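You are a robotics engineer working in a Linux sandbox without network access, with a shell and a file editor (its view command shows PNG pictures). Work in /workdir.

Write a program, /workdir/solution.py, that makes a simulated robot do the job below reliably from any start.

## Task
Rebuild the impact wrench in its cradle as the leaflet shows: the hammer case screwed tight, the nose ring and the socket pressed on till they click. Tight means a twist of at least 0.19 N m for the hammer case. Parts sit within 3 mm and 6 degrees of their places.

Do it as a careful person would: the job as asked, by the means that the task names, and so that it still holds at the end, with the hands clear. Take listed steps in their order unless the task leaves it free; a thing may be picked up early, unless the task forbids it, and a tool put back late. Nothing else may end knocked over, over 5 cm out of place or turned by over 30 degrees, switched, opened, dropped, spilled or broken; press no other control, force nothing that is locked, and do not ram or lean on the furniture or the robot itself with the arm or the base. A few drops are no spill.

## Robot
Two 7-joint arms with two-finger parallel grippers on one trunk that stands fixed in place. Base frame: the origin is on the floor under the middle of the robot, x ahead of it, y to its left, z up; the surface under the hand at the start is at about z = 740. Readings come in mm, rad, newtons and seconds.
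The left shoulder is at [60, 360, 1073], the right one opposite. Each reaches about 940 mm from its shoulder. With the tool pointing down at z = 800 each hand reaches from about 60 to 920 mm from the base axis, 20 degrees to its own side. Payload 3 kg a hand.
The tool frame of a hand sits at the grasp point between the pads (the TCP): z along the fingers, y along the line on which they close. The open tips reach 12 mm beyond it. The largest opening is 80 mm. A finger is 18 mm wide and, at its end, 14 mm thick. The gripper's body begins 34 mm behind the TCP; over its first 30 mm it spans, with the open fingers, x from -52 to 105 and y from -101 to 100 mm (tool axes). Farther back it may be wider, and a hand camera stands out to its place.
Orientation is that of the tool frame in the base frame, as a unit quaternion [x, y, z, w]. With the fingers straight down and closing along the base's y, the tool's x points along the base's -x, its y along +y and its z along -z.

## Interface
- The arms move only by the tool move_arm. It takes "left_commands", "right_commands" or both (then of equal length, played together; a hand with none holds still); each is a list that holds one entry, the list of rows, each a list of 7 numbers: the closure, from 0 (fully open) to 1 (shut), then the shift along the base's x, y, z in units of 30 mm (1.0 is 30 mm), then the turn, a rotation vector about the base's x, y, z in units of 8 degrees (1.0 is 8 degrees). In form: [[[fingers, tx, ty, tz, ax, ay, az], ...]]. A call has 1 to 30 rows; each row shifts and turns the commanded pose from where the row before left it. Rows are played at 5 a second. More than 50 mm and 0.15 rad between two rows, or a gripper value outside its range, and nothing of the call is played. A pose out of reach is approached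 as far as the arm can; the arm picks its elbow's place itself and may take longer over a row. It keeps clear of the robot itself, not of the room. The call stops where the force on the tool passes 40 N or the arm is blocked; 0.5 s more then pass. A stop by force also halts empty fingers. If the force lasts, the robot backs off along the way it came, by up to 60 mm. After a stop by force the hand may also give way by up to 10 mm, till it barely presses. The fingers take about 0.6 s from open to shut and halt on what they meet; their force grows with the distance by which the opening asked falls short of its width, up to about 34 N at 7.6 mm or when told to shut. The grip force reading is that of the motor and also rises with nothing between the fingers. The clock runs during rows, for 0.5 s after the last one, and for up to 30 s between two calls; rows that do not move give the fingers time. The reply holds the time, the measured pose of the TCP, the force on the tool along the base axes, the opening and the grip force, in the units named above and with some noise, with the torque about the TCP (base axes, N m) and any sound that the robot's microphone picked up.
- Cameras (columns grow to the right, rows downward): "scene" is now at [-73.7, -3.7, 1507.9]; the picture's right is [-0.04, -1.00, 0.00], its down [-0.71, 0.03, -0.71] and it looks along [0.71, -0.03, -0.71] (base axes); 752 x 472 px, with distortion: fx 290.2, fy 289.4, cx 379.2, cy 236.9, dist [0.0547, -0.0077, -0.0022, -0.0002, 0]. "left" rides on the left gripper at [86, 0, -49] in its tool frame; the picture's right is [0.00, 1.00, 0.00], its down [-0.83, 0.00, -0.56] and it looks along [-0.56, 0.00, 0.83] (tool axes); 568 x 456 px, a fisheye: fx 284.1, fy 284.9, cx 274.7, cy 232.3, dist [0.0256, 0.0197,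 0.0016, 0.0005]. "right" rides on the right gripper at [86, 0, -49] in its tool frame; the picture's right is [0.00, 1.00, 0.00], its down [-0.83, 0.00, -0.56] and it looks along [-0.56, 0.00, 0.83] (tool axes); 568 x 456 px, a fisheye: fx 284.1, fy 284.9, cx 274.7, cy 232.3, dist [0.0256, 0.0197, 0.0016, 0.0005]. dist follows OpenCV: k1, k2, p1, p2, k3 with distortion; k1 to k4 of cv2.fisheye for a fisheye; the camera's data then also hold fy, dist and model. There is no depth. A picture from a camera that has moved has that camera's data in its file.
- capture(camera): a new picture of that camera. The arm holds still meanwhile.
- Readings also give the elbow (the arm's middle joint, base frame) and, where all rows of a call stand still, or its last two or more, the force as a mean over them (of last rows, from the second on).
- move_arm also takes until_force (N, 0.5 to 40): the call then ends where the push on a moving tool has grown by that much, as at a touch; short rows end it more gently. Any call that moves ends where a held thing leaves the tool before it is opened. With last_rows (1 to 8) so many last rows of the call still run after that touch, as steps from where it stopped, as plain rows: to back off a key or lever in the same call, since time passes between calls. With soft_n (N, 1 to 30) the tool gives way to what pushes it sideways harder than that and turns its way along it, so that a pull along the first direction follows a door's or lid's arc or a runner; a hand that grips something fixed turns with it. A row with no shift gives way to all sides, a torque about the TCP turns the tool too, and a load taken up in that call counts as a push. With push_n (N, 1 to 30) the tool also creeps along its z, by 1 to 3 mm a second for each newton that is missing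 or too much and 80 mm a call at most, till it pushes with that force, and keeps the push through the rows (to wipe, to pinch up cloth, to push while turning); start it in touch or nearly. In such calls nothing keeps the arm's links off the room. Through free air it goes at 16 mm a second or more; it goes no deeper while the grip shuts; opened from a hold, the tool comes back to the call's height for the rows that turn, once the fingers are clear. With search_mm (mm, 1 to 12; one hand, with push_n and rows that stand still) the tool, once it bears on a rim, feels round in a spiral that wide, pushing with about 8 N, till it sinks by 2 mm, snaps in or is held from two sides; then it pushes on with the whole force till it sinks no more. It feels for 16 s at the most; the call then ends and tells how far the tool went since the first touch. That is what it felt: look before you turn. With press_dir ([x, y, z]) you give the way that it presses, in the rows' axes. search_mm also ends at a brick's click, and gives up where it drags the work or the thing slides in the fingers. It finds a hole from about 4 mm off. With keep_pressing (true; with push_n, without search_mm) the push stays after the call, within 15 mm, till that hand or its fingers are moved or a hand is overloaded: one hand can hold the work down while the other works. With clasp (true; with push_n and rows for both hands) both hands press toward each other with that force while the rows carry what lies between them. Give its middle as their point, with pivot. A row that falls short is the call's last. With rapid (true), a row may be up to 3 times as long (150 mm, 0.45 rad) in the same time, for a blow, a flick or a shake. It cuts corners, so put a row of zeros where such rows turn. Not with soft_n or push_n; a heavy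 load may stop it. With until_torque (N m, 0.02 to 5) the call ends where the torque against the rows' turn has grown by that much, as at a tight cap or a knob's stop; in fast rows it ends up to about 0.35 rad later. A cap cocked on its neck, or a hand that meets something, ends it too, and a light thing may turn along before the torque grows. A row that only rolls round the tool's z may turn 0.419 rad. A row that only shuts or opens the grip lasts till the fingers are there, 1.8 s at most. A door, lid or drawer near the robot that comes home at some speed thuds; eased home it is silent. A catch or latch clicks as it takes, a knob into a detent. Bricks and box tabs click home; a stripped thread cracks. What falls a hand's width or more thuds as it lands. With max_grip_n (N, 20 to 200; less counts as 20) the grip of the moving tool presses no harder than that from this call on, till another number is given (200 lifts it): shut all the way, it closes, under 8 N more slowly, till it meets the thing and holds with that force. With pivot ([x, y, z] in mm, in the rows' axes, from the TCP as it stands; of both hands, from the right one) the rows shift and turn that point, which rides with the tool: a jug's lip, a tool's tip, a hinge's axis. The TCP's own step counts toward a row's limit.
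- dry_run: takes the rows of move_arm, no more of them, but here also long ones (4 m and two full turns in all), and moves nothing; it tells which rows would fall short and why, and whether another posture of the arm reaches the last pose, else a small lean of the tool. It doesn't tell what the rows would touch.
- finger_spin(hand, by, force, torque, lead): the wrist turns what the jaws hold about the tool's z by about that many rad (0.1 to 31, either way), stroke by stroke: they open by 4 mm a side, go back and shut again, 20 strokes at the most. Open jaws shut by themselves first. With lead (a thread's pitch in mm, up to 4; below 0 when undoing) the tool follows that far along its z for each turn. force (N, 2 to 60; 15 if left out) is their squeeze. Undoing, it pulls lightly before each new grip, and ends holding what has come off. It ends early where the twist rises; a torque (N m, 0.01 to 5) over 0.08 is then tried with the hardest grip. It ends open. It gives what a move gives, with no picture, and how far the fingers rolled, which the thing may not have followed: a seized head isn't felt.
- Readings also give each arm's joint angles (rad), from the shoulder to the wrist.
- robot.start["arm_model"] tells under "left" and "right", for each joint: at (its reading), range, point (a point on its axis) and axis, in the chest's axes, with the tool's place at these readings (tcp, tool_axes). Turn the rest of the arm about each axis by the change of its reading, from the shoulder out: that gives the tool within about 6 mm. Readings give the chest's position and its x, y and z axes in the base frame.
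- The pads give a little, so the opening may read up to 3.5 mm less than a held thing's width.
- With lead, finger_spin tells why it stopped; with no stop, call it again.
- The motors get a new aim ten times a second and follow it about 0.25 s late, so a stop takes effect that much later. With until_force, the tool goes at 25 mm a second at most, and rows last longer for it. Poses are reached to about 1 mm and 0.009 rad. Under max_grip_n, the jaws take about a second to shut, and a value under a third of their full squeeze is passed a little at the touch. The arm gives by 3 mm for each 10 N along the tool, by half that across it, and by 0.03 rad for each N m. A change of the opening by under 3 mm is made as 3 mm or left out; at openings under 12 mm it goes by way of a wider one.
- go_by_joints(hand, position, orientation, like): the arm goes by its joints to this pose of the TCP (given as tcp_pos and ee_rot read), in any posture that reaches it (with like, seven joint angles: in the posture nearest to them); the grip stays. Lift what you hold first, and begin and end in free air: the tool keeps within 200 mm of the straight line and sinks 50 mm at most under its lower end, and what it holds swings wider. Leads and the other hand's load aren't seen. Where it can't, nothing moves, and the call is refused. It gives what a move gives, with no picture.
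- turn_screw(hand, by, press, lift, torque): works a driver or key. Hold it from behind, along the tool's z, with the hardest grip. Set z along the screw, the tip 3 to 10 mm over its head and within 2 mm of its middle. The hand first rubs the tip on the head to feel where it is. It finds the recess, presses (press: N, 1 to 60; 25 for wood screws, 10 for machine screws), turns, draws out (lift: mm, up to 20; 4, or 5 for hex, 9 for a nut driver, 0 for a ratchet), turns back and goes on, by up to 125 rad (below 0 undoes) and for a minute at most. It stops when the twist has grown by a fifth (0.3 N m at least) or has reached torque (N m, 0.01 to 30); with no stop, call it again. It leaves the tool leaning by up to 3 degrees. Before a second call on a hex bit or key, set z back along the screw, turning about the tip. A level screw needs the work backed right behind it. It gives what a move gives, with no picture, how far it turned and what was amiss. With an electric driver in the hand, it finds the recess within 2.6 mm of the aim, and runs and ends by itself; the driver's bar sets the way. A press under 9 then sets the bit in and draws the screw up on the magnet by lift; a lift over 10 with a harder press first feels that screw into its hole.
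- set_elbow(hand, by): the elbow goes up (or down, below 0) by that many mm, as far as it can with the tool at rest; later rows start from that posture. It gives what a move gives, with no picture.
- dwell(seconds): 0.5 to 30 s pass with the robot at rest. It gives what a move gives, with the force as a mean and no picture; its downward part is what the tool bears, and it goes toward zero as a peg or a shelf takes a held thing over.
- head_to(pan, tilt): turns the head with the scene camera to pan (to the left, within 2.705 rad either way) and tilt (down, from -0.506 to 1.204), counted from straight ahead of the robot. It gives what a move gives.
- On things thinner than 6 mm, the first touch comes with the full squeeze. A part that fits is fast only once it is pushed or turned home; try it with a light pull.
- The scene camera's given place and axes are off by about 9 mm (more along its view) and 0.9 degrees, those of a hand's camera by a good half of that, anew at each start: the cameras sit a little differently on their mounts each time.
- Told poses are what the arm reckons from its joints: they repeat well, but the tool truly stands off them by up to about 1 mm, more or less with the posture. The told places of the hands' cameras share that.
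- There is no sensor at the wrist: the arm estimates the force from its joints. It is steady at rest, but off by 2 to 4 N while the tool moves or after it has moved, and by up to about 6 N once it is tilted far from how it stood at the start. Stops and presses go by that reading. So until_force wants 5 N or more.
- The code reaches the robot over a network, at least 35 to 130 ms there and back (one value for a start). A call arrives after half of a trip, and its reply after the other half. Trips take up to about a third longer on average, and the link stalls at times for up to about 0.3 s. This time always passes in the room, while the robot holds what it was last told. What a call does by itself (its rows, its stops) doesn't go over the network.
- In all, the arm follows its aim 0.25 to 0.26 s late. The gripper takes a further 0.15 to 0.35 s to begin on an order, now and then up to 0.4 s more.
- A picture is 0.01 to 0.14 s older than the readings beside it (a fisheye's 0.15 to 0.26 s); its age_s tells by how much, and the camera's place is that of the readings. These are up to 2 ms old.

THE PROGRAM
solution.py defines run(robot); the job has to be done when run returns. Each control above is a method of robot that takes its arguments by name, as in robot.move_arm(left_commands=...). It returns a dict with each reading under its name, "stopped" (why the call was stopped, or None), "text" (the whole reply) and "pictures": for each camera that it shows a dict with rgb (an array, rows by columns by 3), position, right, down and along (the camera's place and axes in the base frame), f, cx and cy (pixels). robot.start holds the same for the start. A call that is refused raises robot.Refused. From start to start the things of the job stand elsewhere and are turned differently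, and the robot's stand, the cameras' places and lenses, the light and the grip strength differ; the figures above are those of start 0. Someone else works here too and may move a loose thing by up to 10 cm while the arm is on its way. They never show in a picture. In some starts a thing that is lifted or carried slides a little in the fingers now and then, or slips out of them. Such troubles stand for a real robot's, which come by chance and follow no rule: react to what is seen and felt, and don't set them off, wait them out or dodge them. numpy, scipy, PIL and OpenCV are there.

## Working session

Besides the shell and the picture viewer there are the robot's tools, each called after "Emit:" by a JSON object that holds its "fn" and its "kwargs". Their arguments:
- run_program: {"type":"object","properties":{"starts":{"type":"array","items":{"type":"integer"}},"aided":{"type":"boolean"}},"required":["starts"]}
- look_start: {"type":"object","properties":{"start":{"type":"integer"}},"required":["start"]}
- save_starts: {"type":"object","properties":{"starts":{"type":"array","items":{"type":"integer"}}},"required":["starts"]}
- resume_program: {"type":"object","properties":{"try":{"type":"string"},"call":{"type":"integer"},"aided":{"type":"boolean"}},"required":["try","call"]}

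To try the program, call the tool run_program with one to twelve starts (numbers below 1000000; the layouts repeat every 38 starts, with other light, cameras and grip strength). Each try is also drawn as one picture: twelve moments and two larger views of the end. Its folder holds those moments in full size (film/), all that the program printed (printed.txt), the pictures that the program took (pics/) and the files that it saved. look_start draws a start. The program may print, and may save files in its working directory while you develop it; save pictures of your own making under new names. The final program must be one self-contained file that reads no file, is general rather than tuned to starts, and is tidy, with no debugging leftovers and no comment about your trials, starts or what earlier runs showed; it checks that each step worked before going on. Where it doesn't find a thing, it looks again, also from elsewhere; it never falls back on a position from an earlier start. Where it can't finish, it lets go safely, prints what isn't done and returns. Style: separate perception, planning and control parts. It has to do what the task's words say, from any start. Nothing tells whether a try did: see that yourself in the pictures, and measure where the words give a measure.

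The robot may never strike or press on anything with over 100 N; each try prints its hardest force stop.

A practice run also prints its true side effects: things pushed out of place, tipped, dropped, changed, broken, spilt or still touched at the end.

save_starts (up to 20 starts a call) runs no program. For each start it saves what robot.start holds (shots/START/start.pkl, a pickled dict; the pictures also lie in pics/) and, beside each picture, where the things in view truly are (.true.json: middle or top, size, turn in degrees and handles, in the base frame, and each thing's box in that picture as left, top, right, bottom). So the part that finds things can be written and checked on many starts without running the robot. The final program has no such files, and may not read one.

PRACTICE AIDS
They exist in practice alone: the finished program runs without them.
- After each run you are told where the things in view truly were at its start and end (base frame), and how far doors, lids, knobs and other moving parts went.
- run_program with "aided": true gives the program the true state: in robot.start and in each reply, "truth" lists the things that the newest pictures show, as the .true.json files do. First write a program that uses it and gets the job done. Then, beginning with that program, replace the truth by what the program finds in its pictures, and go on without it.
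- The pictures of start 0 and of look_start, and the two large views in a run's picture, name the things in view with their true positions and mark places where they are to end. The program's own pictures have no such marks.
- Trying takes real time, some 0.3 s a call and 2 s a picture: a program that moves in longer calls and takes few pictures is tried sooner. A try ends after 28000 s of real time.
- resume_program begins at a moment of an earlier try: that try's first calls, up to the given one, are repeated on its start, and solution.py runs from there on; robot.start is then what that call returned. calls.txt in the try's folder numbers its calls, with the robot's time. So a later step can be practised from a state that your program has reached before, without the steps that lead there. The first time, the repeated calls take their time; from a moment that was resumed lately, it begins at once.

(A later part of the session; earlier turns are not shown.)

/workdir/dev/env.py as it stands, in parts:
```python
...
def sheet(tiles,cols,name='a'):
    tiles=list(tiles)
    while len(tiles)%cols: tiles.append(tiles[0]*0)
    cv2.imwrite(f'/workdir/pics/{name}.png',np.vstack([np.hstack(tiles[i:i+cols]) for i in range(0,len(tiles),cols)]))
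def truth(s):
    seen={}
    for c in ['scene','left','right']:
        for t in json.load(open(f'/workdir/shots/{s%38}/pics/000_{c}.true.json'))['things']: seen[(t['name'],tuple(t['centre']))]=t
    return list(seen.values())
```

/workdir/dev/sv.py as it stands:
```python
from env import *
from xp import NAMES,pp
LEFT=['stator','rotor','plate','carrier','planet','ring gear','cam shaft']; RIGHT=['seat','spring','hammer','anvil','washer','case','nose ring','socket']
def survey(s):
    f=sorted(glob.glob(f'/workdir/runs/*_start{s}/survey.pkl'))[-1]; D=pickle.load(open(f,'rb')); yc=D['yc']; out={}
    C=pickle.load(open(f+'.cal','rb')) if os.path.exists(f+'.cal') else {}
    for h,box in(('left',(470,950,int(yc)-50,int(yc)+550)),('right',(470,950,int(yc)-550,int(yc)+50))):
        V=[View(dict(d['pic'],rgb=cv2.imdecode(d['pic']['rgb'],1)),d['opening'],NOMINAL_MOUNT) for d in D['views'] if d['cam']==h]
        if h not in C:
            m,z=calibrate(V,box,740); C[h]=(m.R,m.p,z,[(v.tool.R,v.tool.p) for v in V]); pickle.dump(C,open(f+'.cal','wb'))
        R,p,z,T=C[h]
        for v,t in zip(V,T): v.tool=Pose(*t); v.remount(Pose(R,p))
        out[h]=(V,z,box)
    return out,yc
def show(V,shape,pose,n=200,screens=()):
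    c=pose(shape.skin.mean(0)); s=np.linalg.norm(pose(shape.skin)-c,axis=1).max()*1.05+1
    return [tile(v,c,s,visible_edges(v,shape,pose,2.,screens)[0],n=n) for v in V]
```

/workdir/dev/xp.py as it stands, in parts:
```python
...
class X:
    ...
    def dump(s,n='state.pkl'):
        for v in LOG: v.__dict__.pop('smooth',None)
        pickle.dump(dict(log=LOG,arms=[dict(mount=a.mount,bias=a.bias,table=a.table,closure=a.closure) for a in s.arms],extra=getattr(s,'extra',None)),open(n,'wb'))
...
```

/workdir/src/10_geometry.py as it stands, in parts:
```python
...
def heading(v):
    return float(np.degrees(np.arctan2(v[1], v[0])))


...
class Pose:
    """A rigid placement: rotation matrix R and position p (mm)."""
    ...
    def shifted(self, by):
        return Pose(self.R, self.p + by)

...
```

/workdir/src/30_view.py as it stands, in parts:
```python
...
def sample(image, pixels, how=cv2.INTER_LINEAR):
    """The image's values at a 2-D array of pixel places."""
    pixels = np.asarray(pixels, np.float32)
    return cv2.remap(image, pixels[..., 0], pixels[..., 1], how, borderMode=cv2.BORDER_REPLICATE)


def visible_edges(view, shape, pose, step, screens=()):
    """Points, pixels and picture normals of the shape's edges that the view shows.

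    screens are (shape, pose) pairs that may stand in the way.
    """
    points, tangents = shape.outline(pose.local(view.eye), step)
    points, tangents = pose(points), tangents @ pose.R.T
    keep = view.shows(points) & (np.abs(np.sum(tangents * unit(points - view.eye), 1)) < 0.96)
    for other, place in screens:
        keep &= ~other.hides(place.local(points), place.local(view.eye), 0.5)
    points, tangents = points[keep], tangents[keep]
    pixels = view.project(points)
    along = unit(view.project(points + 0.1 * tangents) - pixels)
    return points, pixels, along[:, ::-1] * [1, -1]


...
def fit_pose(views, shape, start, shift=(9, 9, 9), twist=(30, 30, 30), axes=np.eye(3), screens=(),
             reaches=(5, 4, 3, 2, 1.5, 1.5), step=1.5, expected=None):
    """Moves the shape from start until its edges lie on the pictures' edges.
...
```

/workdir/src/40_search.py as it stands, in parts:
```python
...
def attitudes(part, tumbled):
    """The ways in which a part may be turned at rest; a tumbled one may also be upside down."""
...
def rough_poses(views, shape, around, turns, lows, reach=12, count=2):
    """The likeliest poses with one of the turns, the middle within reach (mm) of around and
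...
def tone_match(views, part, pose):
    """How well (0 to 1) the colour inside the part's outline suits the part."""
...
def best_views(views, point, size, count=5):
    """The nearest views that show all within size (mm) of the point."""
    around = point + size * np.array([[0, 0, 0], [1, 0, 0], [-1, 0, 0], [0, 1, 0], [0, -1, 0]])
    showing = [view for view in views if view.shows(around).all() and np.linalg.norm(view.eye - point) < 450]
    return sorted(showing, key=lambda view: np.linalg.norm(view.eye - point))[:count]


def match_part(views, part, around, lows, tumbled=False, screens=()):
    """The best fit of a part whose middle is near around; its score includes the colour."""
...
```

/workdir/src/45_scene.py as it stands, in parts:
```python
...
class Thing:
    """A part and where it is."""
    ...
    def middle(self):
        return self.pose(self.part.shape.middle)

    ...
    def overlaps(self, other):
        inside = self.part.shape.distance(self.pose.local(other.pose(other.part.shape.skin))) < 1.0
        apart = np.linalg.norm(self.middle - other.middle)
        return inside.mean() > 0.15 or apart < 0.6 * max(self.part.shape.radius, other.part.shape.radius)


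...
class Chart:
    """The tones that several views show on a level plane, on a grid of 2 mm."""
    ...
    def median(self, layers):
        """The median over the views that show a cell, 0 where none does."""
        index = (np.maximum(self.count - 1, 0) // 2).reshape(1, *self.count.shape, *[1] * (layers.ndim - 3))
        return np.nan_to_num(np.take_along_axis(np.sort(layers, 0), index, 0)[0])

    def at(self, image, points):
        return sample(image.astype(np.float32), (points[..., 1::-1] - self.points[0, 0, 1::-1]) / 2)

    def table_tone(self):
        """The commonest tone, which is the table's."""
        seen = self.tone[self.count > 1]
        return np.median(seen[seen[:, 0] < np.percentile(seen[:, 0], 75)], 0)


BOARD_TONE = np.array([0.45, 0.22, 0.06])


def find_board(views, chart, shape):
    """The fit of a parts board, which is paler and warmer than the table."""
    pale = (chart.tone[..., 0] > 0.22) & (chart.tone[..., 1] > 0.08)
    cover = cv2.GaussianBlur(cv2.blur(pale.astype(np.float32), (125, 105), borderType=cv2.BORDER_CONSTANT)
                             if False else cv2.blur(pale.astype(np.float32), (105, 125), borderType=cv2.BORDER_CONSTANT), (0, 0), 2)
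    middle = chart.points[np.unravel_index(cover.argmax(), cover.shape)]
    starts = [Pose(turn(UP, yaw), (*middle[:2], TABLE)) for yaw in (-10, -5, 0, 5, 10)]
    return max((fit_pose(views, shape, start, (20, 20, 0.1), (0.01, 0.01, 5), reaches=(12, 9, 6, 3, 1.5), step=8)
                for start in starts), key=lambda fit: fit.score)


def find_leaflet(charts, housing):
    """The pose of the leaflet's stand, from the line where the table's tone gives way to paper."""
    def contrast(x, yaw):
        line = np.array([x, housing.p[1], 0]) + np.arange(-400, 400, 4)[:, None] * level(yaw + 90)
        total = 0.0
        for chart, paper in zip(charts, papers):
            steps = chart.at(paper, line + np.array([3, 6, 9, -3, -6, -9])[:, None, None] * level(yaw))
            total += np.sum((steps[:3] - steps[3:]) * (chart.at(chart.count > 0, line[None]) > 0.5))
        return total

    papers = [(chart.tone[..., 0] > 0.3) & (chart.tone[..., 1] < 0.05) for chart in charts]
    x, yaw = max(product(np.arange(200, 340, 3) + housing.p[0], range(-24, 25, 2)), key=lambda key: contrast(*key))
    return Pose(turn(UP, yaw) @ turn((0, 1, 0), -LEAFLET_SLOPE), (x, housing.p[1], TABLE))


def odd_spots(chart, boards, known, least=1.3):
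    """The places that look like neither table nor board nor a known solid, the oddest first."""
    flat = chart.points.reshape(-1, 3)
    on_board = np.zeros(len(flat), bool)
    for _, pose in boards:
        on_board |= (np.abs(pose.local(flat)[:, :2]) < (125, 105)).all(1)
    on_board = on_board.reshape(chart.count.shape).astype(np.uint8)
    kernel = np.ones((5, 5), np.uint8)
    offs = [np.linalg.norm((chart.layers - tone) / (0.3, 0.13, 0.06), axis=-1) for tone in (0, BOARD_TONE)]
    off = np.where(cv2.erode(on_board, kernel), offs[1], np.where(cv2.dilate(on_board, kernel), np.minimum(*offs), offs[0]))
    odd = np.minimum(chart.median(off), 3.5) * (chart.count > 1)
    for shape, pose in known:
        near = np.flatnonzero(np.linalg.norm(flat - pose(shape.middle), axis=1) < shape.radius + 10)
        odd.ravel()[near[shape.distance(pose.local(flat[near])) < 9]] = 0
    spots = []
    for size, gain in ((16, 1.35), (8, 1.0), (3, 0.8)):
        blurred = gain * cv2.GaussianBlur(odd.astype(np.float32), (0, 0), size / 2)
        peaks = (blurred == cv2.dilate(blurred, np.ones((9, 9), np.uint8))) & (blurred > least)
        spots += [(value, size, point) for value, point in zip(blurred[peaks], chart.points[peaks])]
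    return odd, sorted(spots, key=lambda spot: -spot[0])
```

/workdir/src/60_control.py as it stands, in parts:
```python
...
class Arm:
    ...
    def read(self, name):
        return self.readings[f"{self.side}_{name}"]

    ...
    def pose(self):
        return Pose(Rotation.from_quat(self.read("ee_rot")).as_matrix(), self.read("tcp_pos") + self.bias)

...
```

View /workdir/pics/a.png

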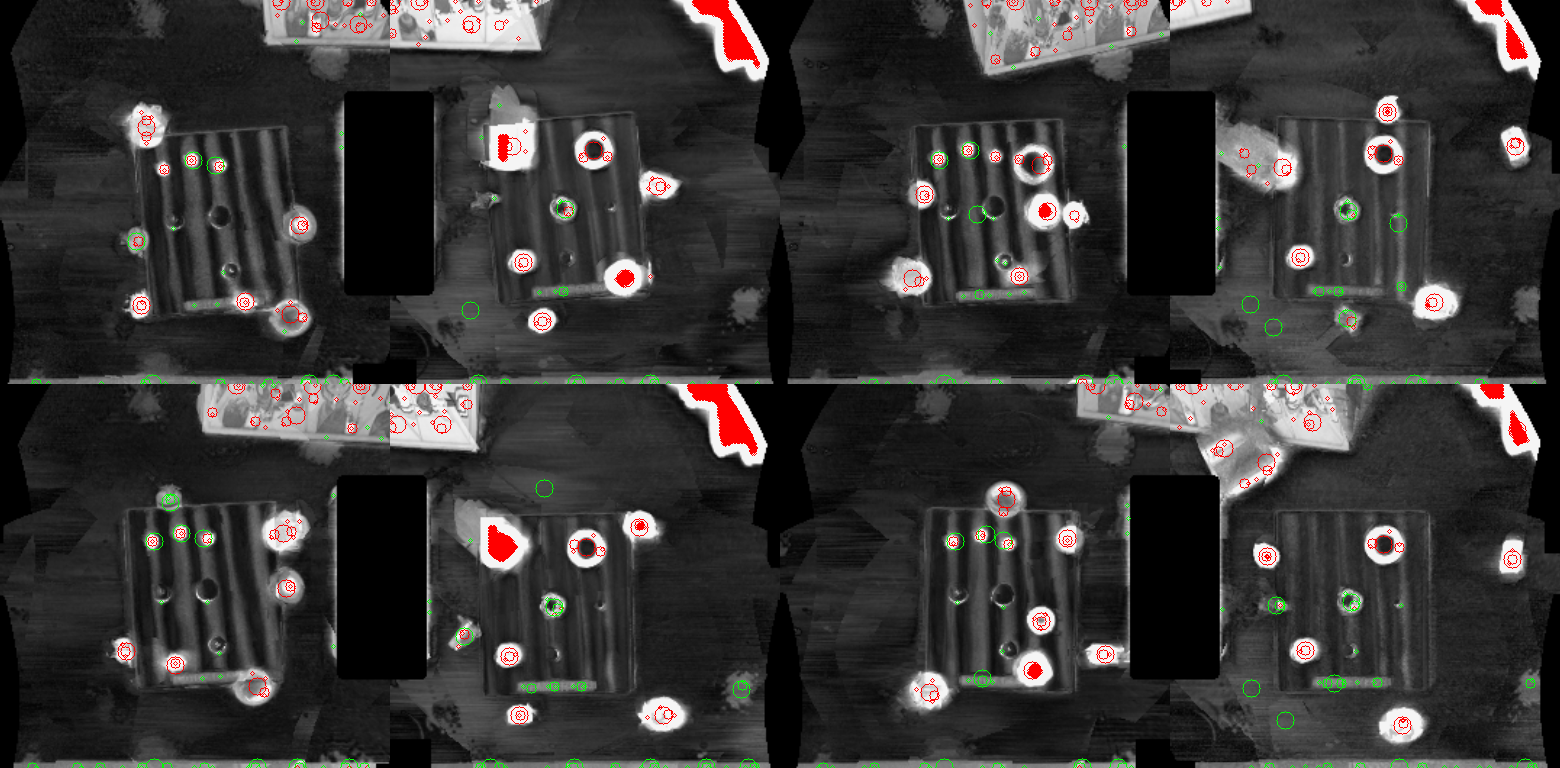

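```bash
cd /workdir && python3 - <<'E'
p='/workdir/src/45_scene.py'; s=open(p).read()
s=s.replace('''    def at(self, image, points):
        return sample(image.astype(np.float32), (points[..., 1::-1] - self.points[0, 0, 1::-1]) / 2)
''','''    def at(self, image, points):
        """The values of a map on this grid at some points, 0 beyond its border."""
        return sample(np.pad(image.astype(np.float32), 1), (points[..., 1::-1] - self.points[0, 0, 1::-1]) / 2 + 1)

    def under(self, shape, pose, margin):
        """The cells that a solid covers."""
        cells = np.rint((pose(shape.fine_skin)[:, :2] - self.points[0, 0, :2]) / 2).astype(int)
        cells = cells[((cells >= 0) & (cells < self.count.shape)).all(1)]
        cover = np.zeros(self.count.shape, np.uint8)
        cover[cells[:, 0], cells[:, 1]] = 1
        return cv2.dilate(cover, disc(margin / 2)) > 0
''')
s=s.replace('''    cover = cv2.GaussianBlur(cv2.blur(pale.astype(np.float32), (125, 105), borderType=cv2.BORDER_CONSTANT)
                             if False else cv2.blur(pale.astype(np.float32), (105, 125), borderType=cv2.BORDER_CONSTANT), (0, 0), 2)
''','''    cover = cv2.blur(pale.astype(np.float32), (105, 125), borderType=cv2.BORDER_CONSTANT)
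''')
s=s.replace('''            total += np.sum((steps[:3] - steps[3:]) * (chart.at(chart.count > 0, line[None]) > 0.5))
''','''            total += np.sum(steps[:3] - steps[3:])
''').replace("papers = [(chart.tone[..., 0] > 0.3) & (chart.tone[..., 1] < 0.05) for chart in charts]","papers = [(chart.tone[..., 0] > 0.25) & (chart.tone[..., 1] < 0.08) for chart in charts]")
i=s.index("def odd_spots")
s=s[:i]+'''def oddness(chart, boards, solids):
    """For each cell, how unlike the bare table or board it looks; 0 under the known solids."""
    on_board = np.any([chart.under(*board, 0) for board in boards], 0).astype(np.uint8)
    offs = [np.linalg.norm((chart.layers - tone) / (0.3, 0.13, 0.06), axis=-1) for tone in (0, BOARD_TONE)]
    off = np.where(cv2.erode(on_board, disc(2)), offs[1],
                   np.where(cv2.dilate(on_board, disc(2)), np.minimum(*offs), offs[0]))
    glitter = chart.median(np.abs(chart.layers[..., 0] - chart.tone[..., 0])) / 0.2
    odd = np.clip(chart.median(off) + glitter - 1.0, 0, 2.5) * (chart.count > 1)
    for solid in solids:
        odd[chart.under(*solid, 7)] = 0
    return odd.astype(np.float32)


def find_parts(views, chart, odd, wanted, tumbled=False, screens=()):
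    """Explains the odd places of the chart, the oddest first, by the wanted parts."""
    lows, guesses, left = TABLE + np.arange(0, 19, 1.5), [], odd.copy()
    likeness = {part: odd * (np.linalg.norm((chart.tone - part.tone) / (0.6, 0.35, 0.14), axis=-1) < 1.6)
                for part in wanted}
    for _ in range(45):
        found = choose_things(guesses, wanted)
        blurred = cv2.GaussianBlur(left, (0, 0), 2.5)
        if blurred.max() < 0.3 or sum(thing.score > 0.42 for thing in found) == len(wanted):
            break
        spot, here = chart.points[np.unravel_index(blurred.argmax(), blurred.shape)], []
        for part, like in likeness.items():
            around = gather(chart.points, np.minimum(like, 1) * (left > 0), spot, part.shape.radius)
            near = [] if around is None else best_views(views, around, 0.5 * part.shape.radius)
            if len(near) > 1:
                fit = match_part(near, part, around, lows, tumbled, screens)
                here.append(Thing(part, fit.pose, fit.score))
        guesses += here
        left[np.linalg.norm(chart.points - spot, axis=-1) < 14] = 0
        best = max(here, key=lambda thing: thing.score, default=None)
        if best and best.score > 0.38:
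            left[chart.under(*best.solid, 8 + 0.2 * best.part.shape.height)] = 0
    return choose_things(guesses, wanted)


def gather(points, weights, spot, radius):
    """The middle of the weights near the spot, or None if they are too few for a thing of this size."""
    for size in (1.7, 1.25, 1.1):
        near = weights * (np.linalg.norm(points - spot, axis=-1) < size * radius)
        if 4 * near.sum() < 0.2 * radius ** 2:
            return None
        spot = np.tensordot(near, points, 2) / near.sum()
    return spot


def choose_things(guesses, wanted):
    """The best guesses that do not overlap, no more of a kind than are wanted."""
    chosen = []
    for guess in sorted(guesses, key=lambda thing: -thing.score):
        room = wanted.count(guess.part) - sum(thing.part is guess.part for thing in chosen)
        if guess.score > 0.28 and room > 0 and not any(guess.overlaps(thing) for thing in chosen):
            chosen.append(guess)
    return chosen
'''
open(p,'w').write(s)
p='/workdir/src/30_view.py'; s=open(p).read()
s=s.replace('''def visible_edges(''','''def disc(radius):
    """A round kernel."""
    a = np.arange(-int(radius), int(radius) + 1)
    return (np.hypot(a, a[:, None]) <= radius + 0.3).astype(np.uint8)


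def visible_edges(''')
open(p,'w').write(s)
E
cat > dev/t22.py <<'E'
from sv import *
TN={'stator':'copper wound stator','rotor':'magnet rotor','planet gear':'brass planet gear','spring seat':'brass spring seat','spring':'blue spring','hammer':'impact hammer','anvil':'winged anvil','thrust washer':'white thrust washer','nose ring':'rubber nose ring'}
def scene(s):
    D,yc=survey(s); C=[]; B=[]
    H=Pose(None,(665,round(yc/50)*50,TABLE+RIM_HEIGHT)); box={'left':(484,1000,yc+20,yc+560),'right':(484,1000,yc-560,yc-20)}
    for h in D:
        V,z,_=D[h]
        for v in V: v.tool=v.tool.shifted((0,0,TABLE-z)); v.camera=v.camera.shifted((0,0,TABLE-z)); v.eye=v.camera.p; v.table_tone=0
        tone=Chart(V,(480,880,*box[h][2:]),TABLE).table_tone()
        for v in V: v.table_tone=tone
        c=Chart(V,box[h],TABLE+6); C.append(c); f=find_board(V,c,BOARDS[h]); B.append((BOARDS[h],f.pose))
    L=find_leaflet(C,H)
    return {h:D[h][0] for h in D},H,B,L,box
if __name__=='__main__':
  for s in map(int,sys.argv[1:]):
    D,H,B,L,box=scene(s); print(s,'leaflet',L.p,round(heading(L.R[:,1])-90)); T=truth(s); keep=[]
    for h,wanted in(('left',STEPS[:9]),('right',STEPS[9:])):
        t0=time.time(); c=Chart(D[h],box[h],TABLE+13); odd=oddness(c,B,[(CRADLE,H),(HOUSING,H),(LEAFLET,L)])
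        F=find_parts(D[h],c,odd,wanted); o=[]; keep+=[(f.part.name,f.pose.R,f.pose.p) for f in F]
        for f in F:
            ts=[t for t in T if t['name']==TN.get(f.part.name,f.part.name)]
            if not ts: o.append(f'socket {f.middle.round()} t{f.pose.tilt:.0f} {f.score:.2f}'); continue
            t=min(ts,key=lambda t:np.linalg.norm(f.middle-t['centre'])); e=f.middle-t['centre']
            o.append(f"{f.part.name[:6]} {f.score:.2f}"+(f" !!{e.round()} t{f.pose.tilt:.0f}/{t['tilt']}" if np.linalg.norm(e)>3 or abs(f.pose.tilt-t['tilt'])>4 else ''))
        print(f'  {time.time()-t0:.0f}s','MISSING' if len(F)<len(wanted) else '',' | '.join(o))
    pickle.dump(dict(H=H.p,B=[(b.R,b.p) for _,b in B],L=(L.R,L.p),things=keep),open(f'/workdir/dev/scene{s}.pkl','wb'))
E
(python3 dev/t22.py 0 2 3 4 > /tmp/a.txt 2>&1 &  python3 dev/t22.py 5 6 7 8 > /tmp/b.txt 2>&1; wait); sleep 3; cat /tmp/a.txt /tmp/b.txt
```

```text
0 leaflet [940.   0. 740.] -2
  25s  planet 0.58 | cam sh 0.58 | planet 0.56 | ring g 0.54 | stator 0.53 | planet 0.53 | planet 0.52 | bearin 0.41 | rotor 0.38
  14s  thrust 0.76 | nose r 0.76 | spring 0.68 | socket [ 743. -391.  754.] t88 0.67 | hammer 0.65 | hammer 0.53 | spring 0.50 | anvil 0.48
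2 leaflet [934.   0. 740.] -2
  6s  cam sh 0.65 | stator 0.64 | planet 0.55 | planet 0.53 | planet 0.53 | bearin 0.51 | planet 0.49 | ring g 0.46 | rotor 0.43
  9s  socket [ 709. -424.  754.] t89 0.76 | nose r 0.76 | spring 0.74 | thrust 0.74 | hammer 0.67 | anvil 0.59 | spring 0.58 | hammer 0.57
3 leaflet [ 958. -100.  740.] 12
  23s  ring g 0.76 | cam sh 0.70 | stator 0.67 | bearin 0.63 | planet 0.61 | planet 0.61 | planet 0.61 | planet 0.59 | rotor 0.40
  29s MISSING nose r 0.74 | thrust 0.72 | socket [ 800. -594.  754.] t89 0.67 | hammer 0.52 | spring 0.49 | spring 0.45 | anvil 0.43
4 leaflet [919.   0. 740.] -4
  6s  stator 0.74 | cam sh 0.72 | ring g 0.70 | planet 0.63 | planet 0.62 | planet 0.62 | bearin 0.61 | rotor 0.59 | planet 0.58
  8s  nose r 0.76 | thrust 0.76 | socket [ 736. -357.  760.] t66 0.69 | hammer 0.63 | anvil 0.53 | spring 0.51 | spring 0.49 | hammer 0.44
5 leaflet [919.   0. 740.] -4
  7s  ring g 0.59 | planet 0.56 | planet 0.55 | planet 0.55 | planet 0.54 | cam sh 0.54 | stator 0.53 | rotor 0.47 | bearin 0.45
  11s  thrust 0.78 | nose r 0.76 | socket [ 801. -376.  758.] t106 0.74 | hammer 0.64 | hammer 0.58 | spring 0.57 | spring 0.54 | anvil 0.50
6 leaflet [946.   0. 740.] -10
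  27s  stator 0.66 | planet 0.55 | planet 0.53 | planet 0.53 | planet 0.51 | cam sh 0.51 | ring g 0.49 | bearin 0.45 | rotor 0.34
  10s  nose r 0.74 | thrust 0.74 | socket [ 810. -366.  763.] t92 0.74 | spring 0.67 | hammer 0.66 | spring 0.59 | anvil 0.56 | hammer 0.47
7 leaflet [940.   0. 740.] -6
  7s  stator 0.67 | cam sh 0.65 | planet 0.62 | planet 0.62 | bearin 0.62 | planet 0.59 | planet 0.59 | ring g 0.58 | rotor 0.49
  10s  nose r 0.75 | thrust 0.74 | socket [ 760. -485.  753.] t89 0.73 | spring 0.65 | hammer 0.62 | hammer 0.54 | spring 0.53 | anvil 0.49
8 leaflet [952.   0. 740.] 14
  6s  stator 0.75 | cam sh 0.74 | ring g 0.73 | planet 0.65 | planet 0.65 | planet 0.63 | planet 0.62 | rotor 0.56 | bearin 0.55
  13s  thrust 0.74 | spring 0.71 | socket [ 772. -405.  753.] t88 0.70 | nose r 0.69 | hammer 0.63 | anvil 0.52 | spring 0.52 | hammer 0.44
```

```bash
cd /workdir && cat > dev/t23.py <<'E'
from t22 import *
D,H,B,L,box=scene(3); c=np.array([771,-248,776.]); W=best_views(D['right'],c,28)
ims=[]
for r in rough_poses(W,CASE.shape,c+[3,3,0],attitudes(CASE,False),TABLE+np.arange(0,19,1.5),21,3):
    f=fit_pose(W,CASE.shape,r.pose,(3,3,3),(8,8,8),reaches=(4,3,2,1.5,1.5),step=2.); print(r.score,f.score,tone_match(W,CASE,f.pose),f.pose(CASE.shape.middle),pp(f.pose))
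    ims+=show(W,CASE.shape,f.pose,n=300)
sheet(ims[:10],5)
E
python3 dev/t23.py
```

```text
0.31666666666666665 0.21965774238583463 1.0 [ 781.13 -232.91  774.06] [ 757.8  -273.32  775.86] tilt 92.2@60 yaw 60.0
0.30490196078431375 0.34914091822018317 1.0 [ 771.95 -247.12  775.93] [ 796.36 -207.89  769.17] tilt 81.7@-122 yaw -121.9
0.2803921568627451 0.21334063532068076 1.0 [ 772.29 -247.14  774.43] [ 792.62 -206.05  783.3 ] tilt 101.0@-116 yaw -116.4
```

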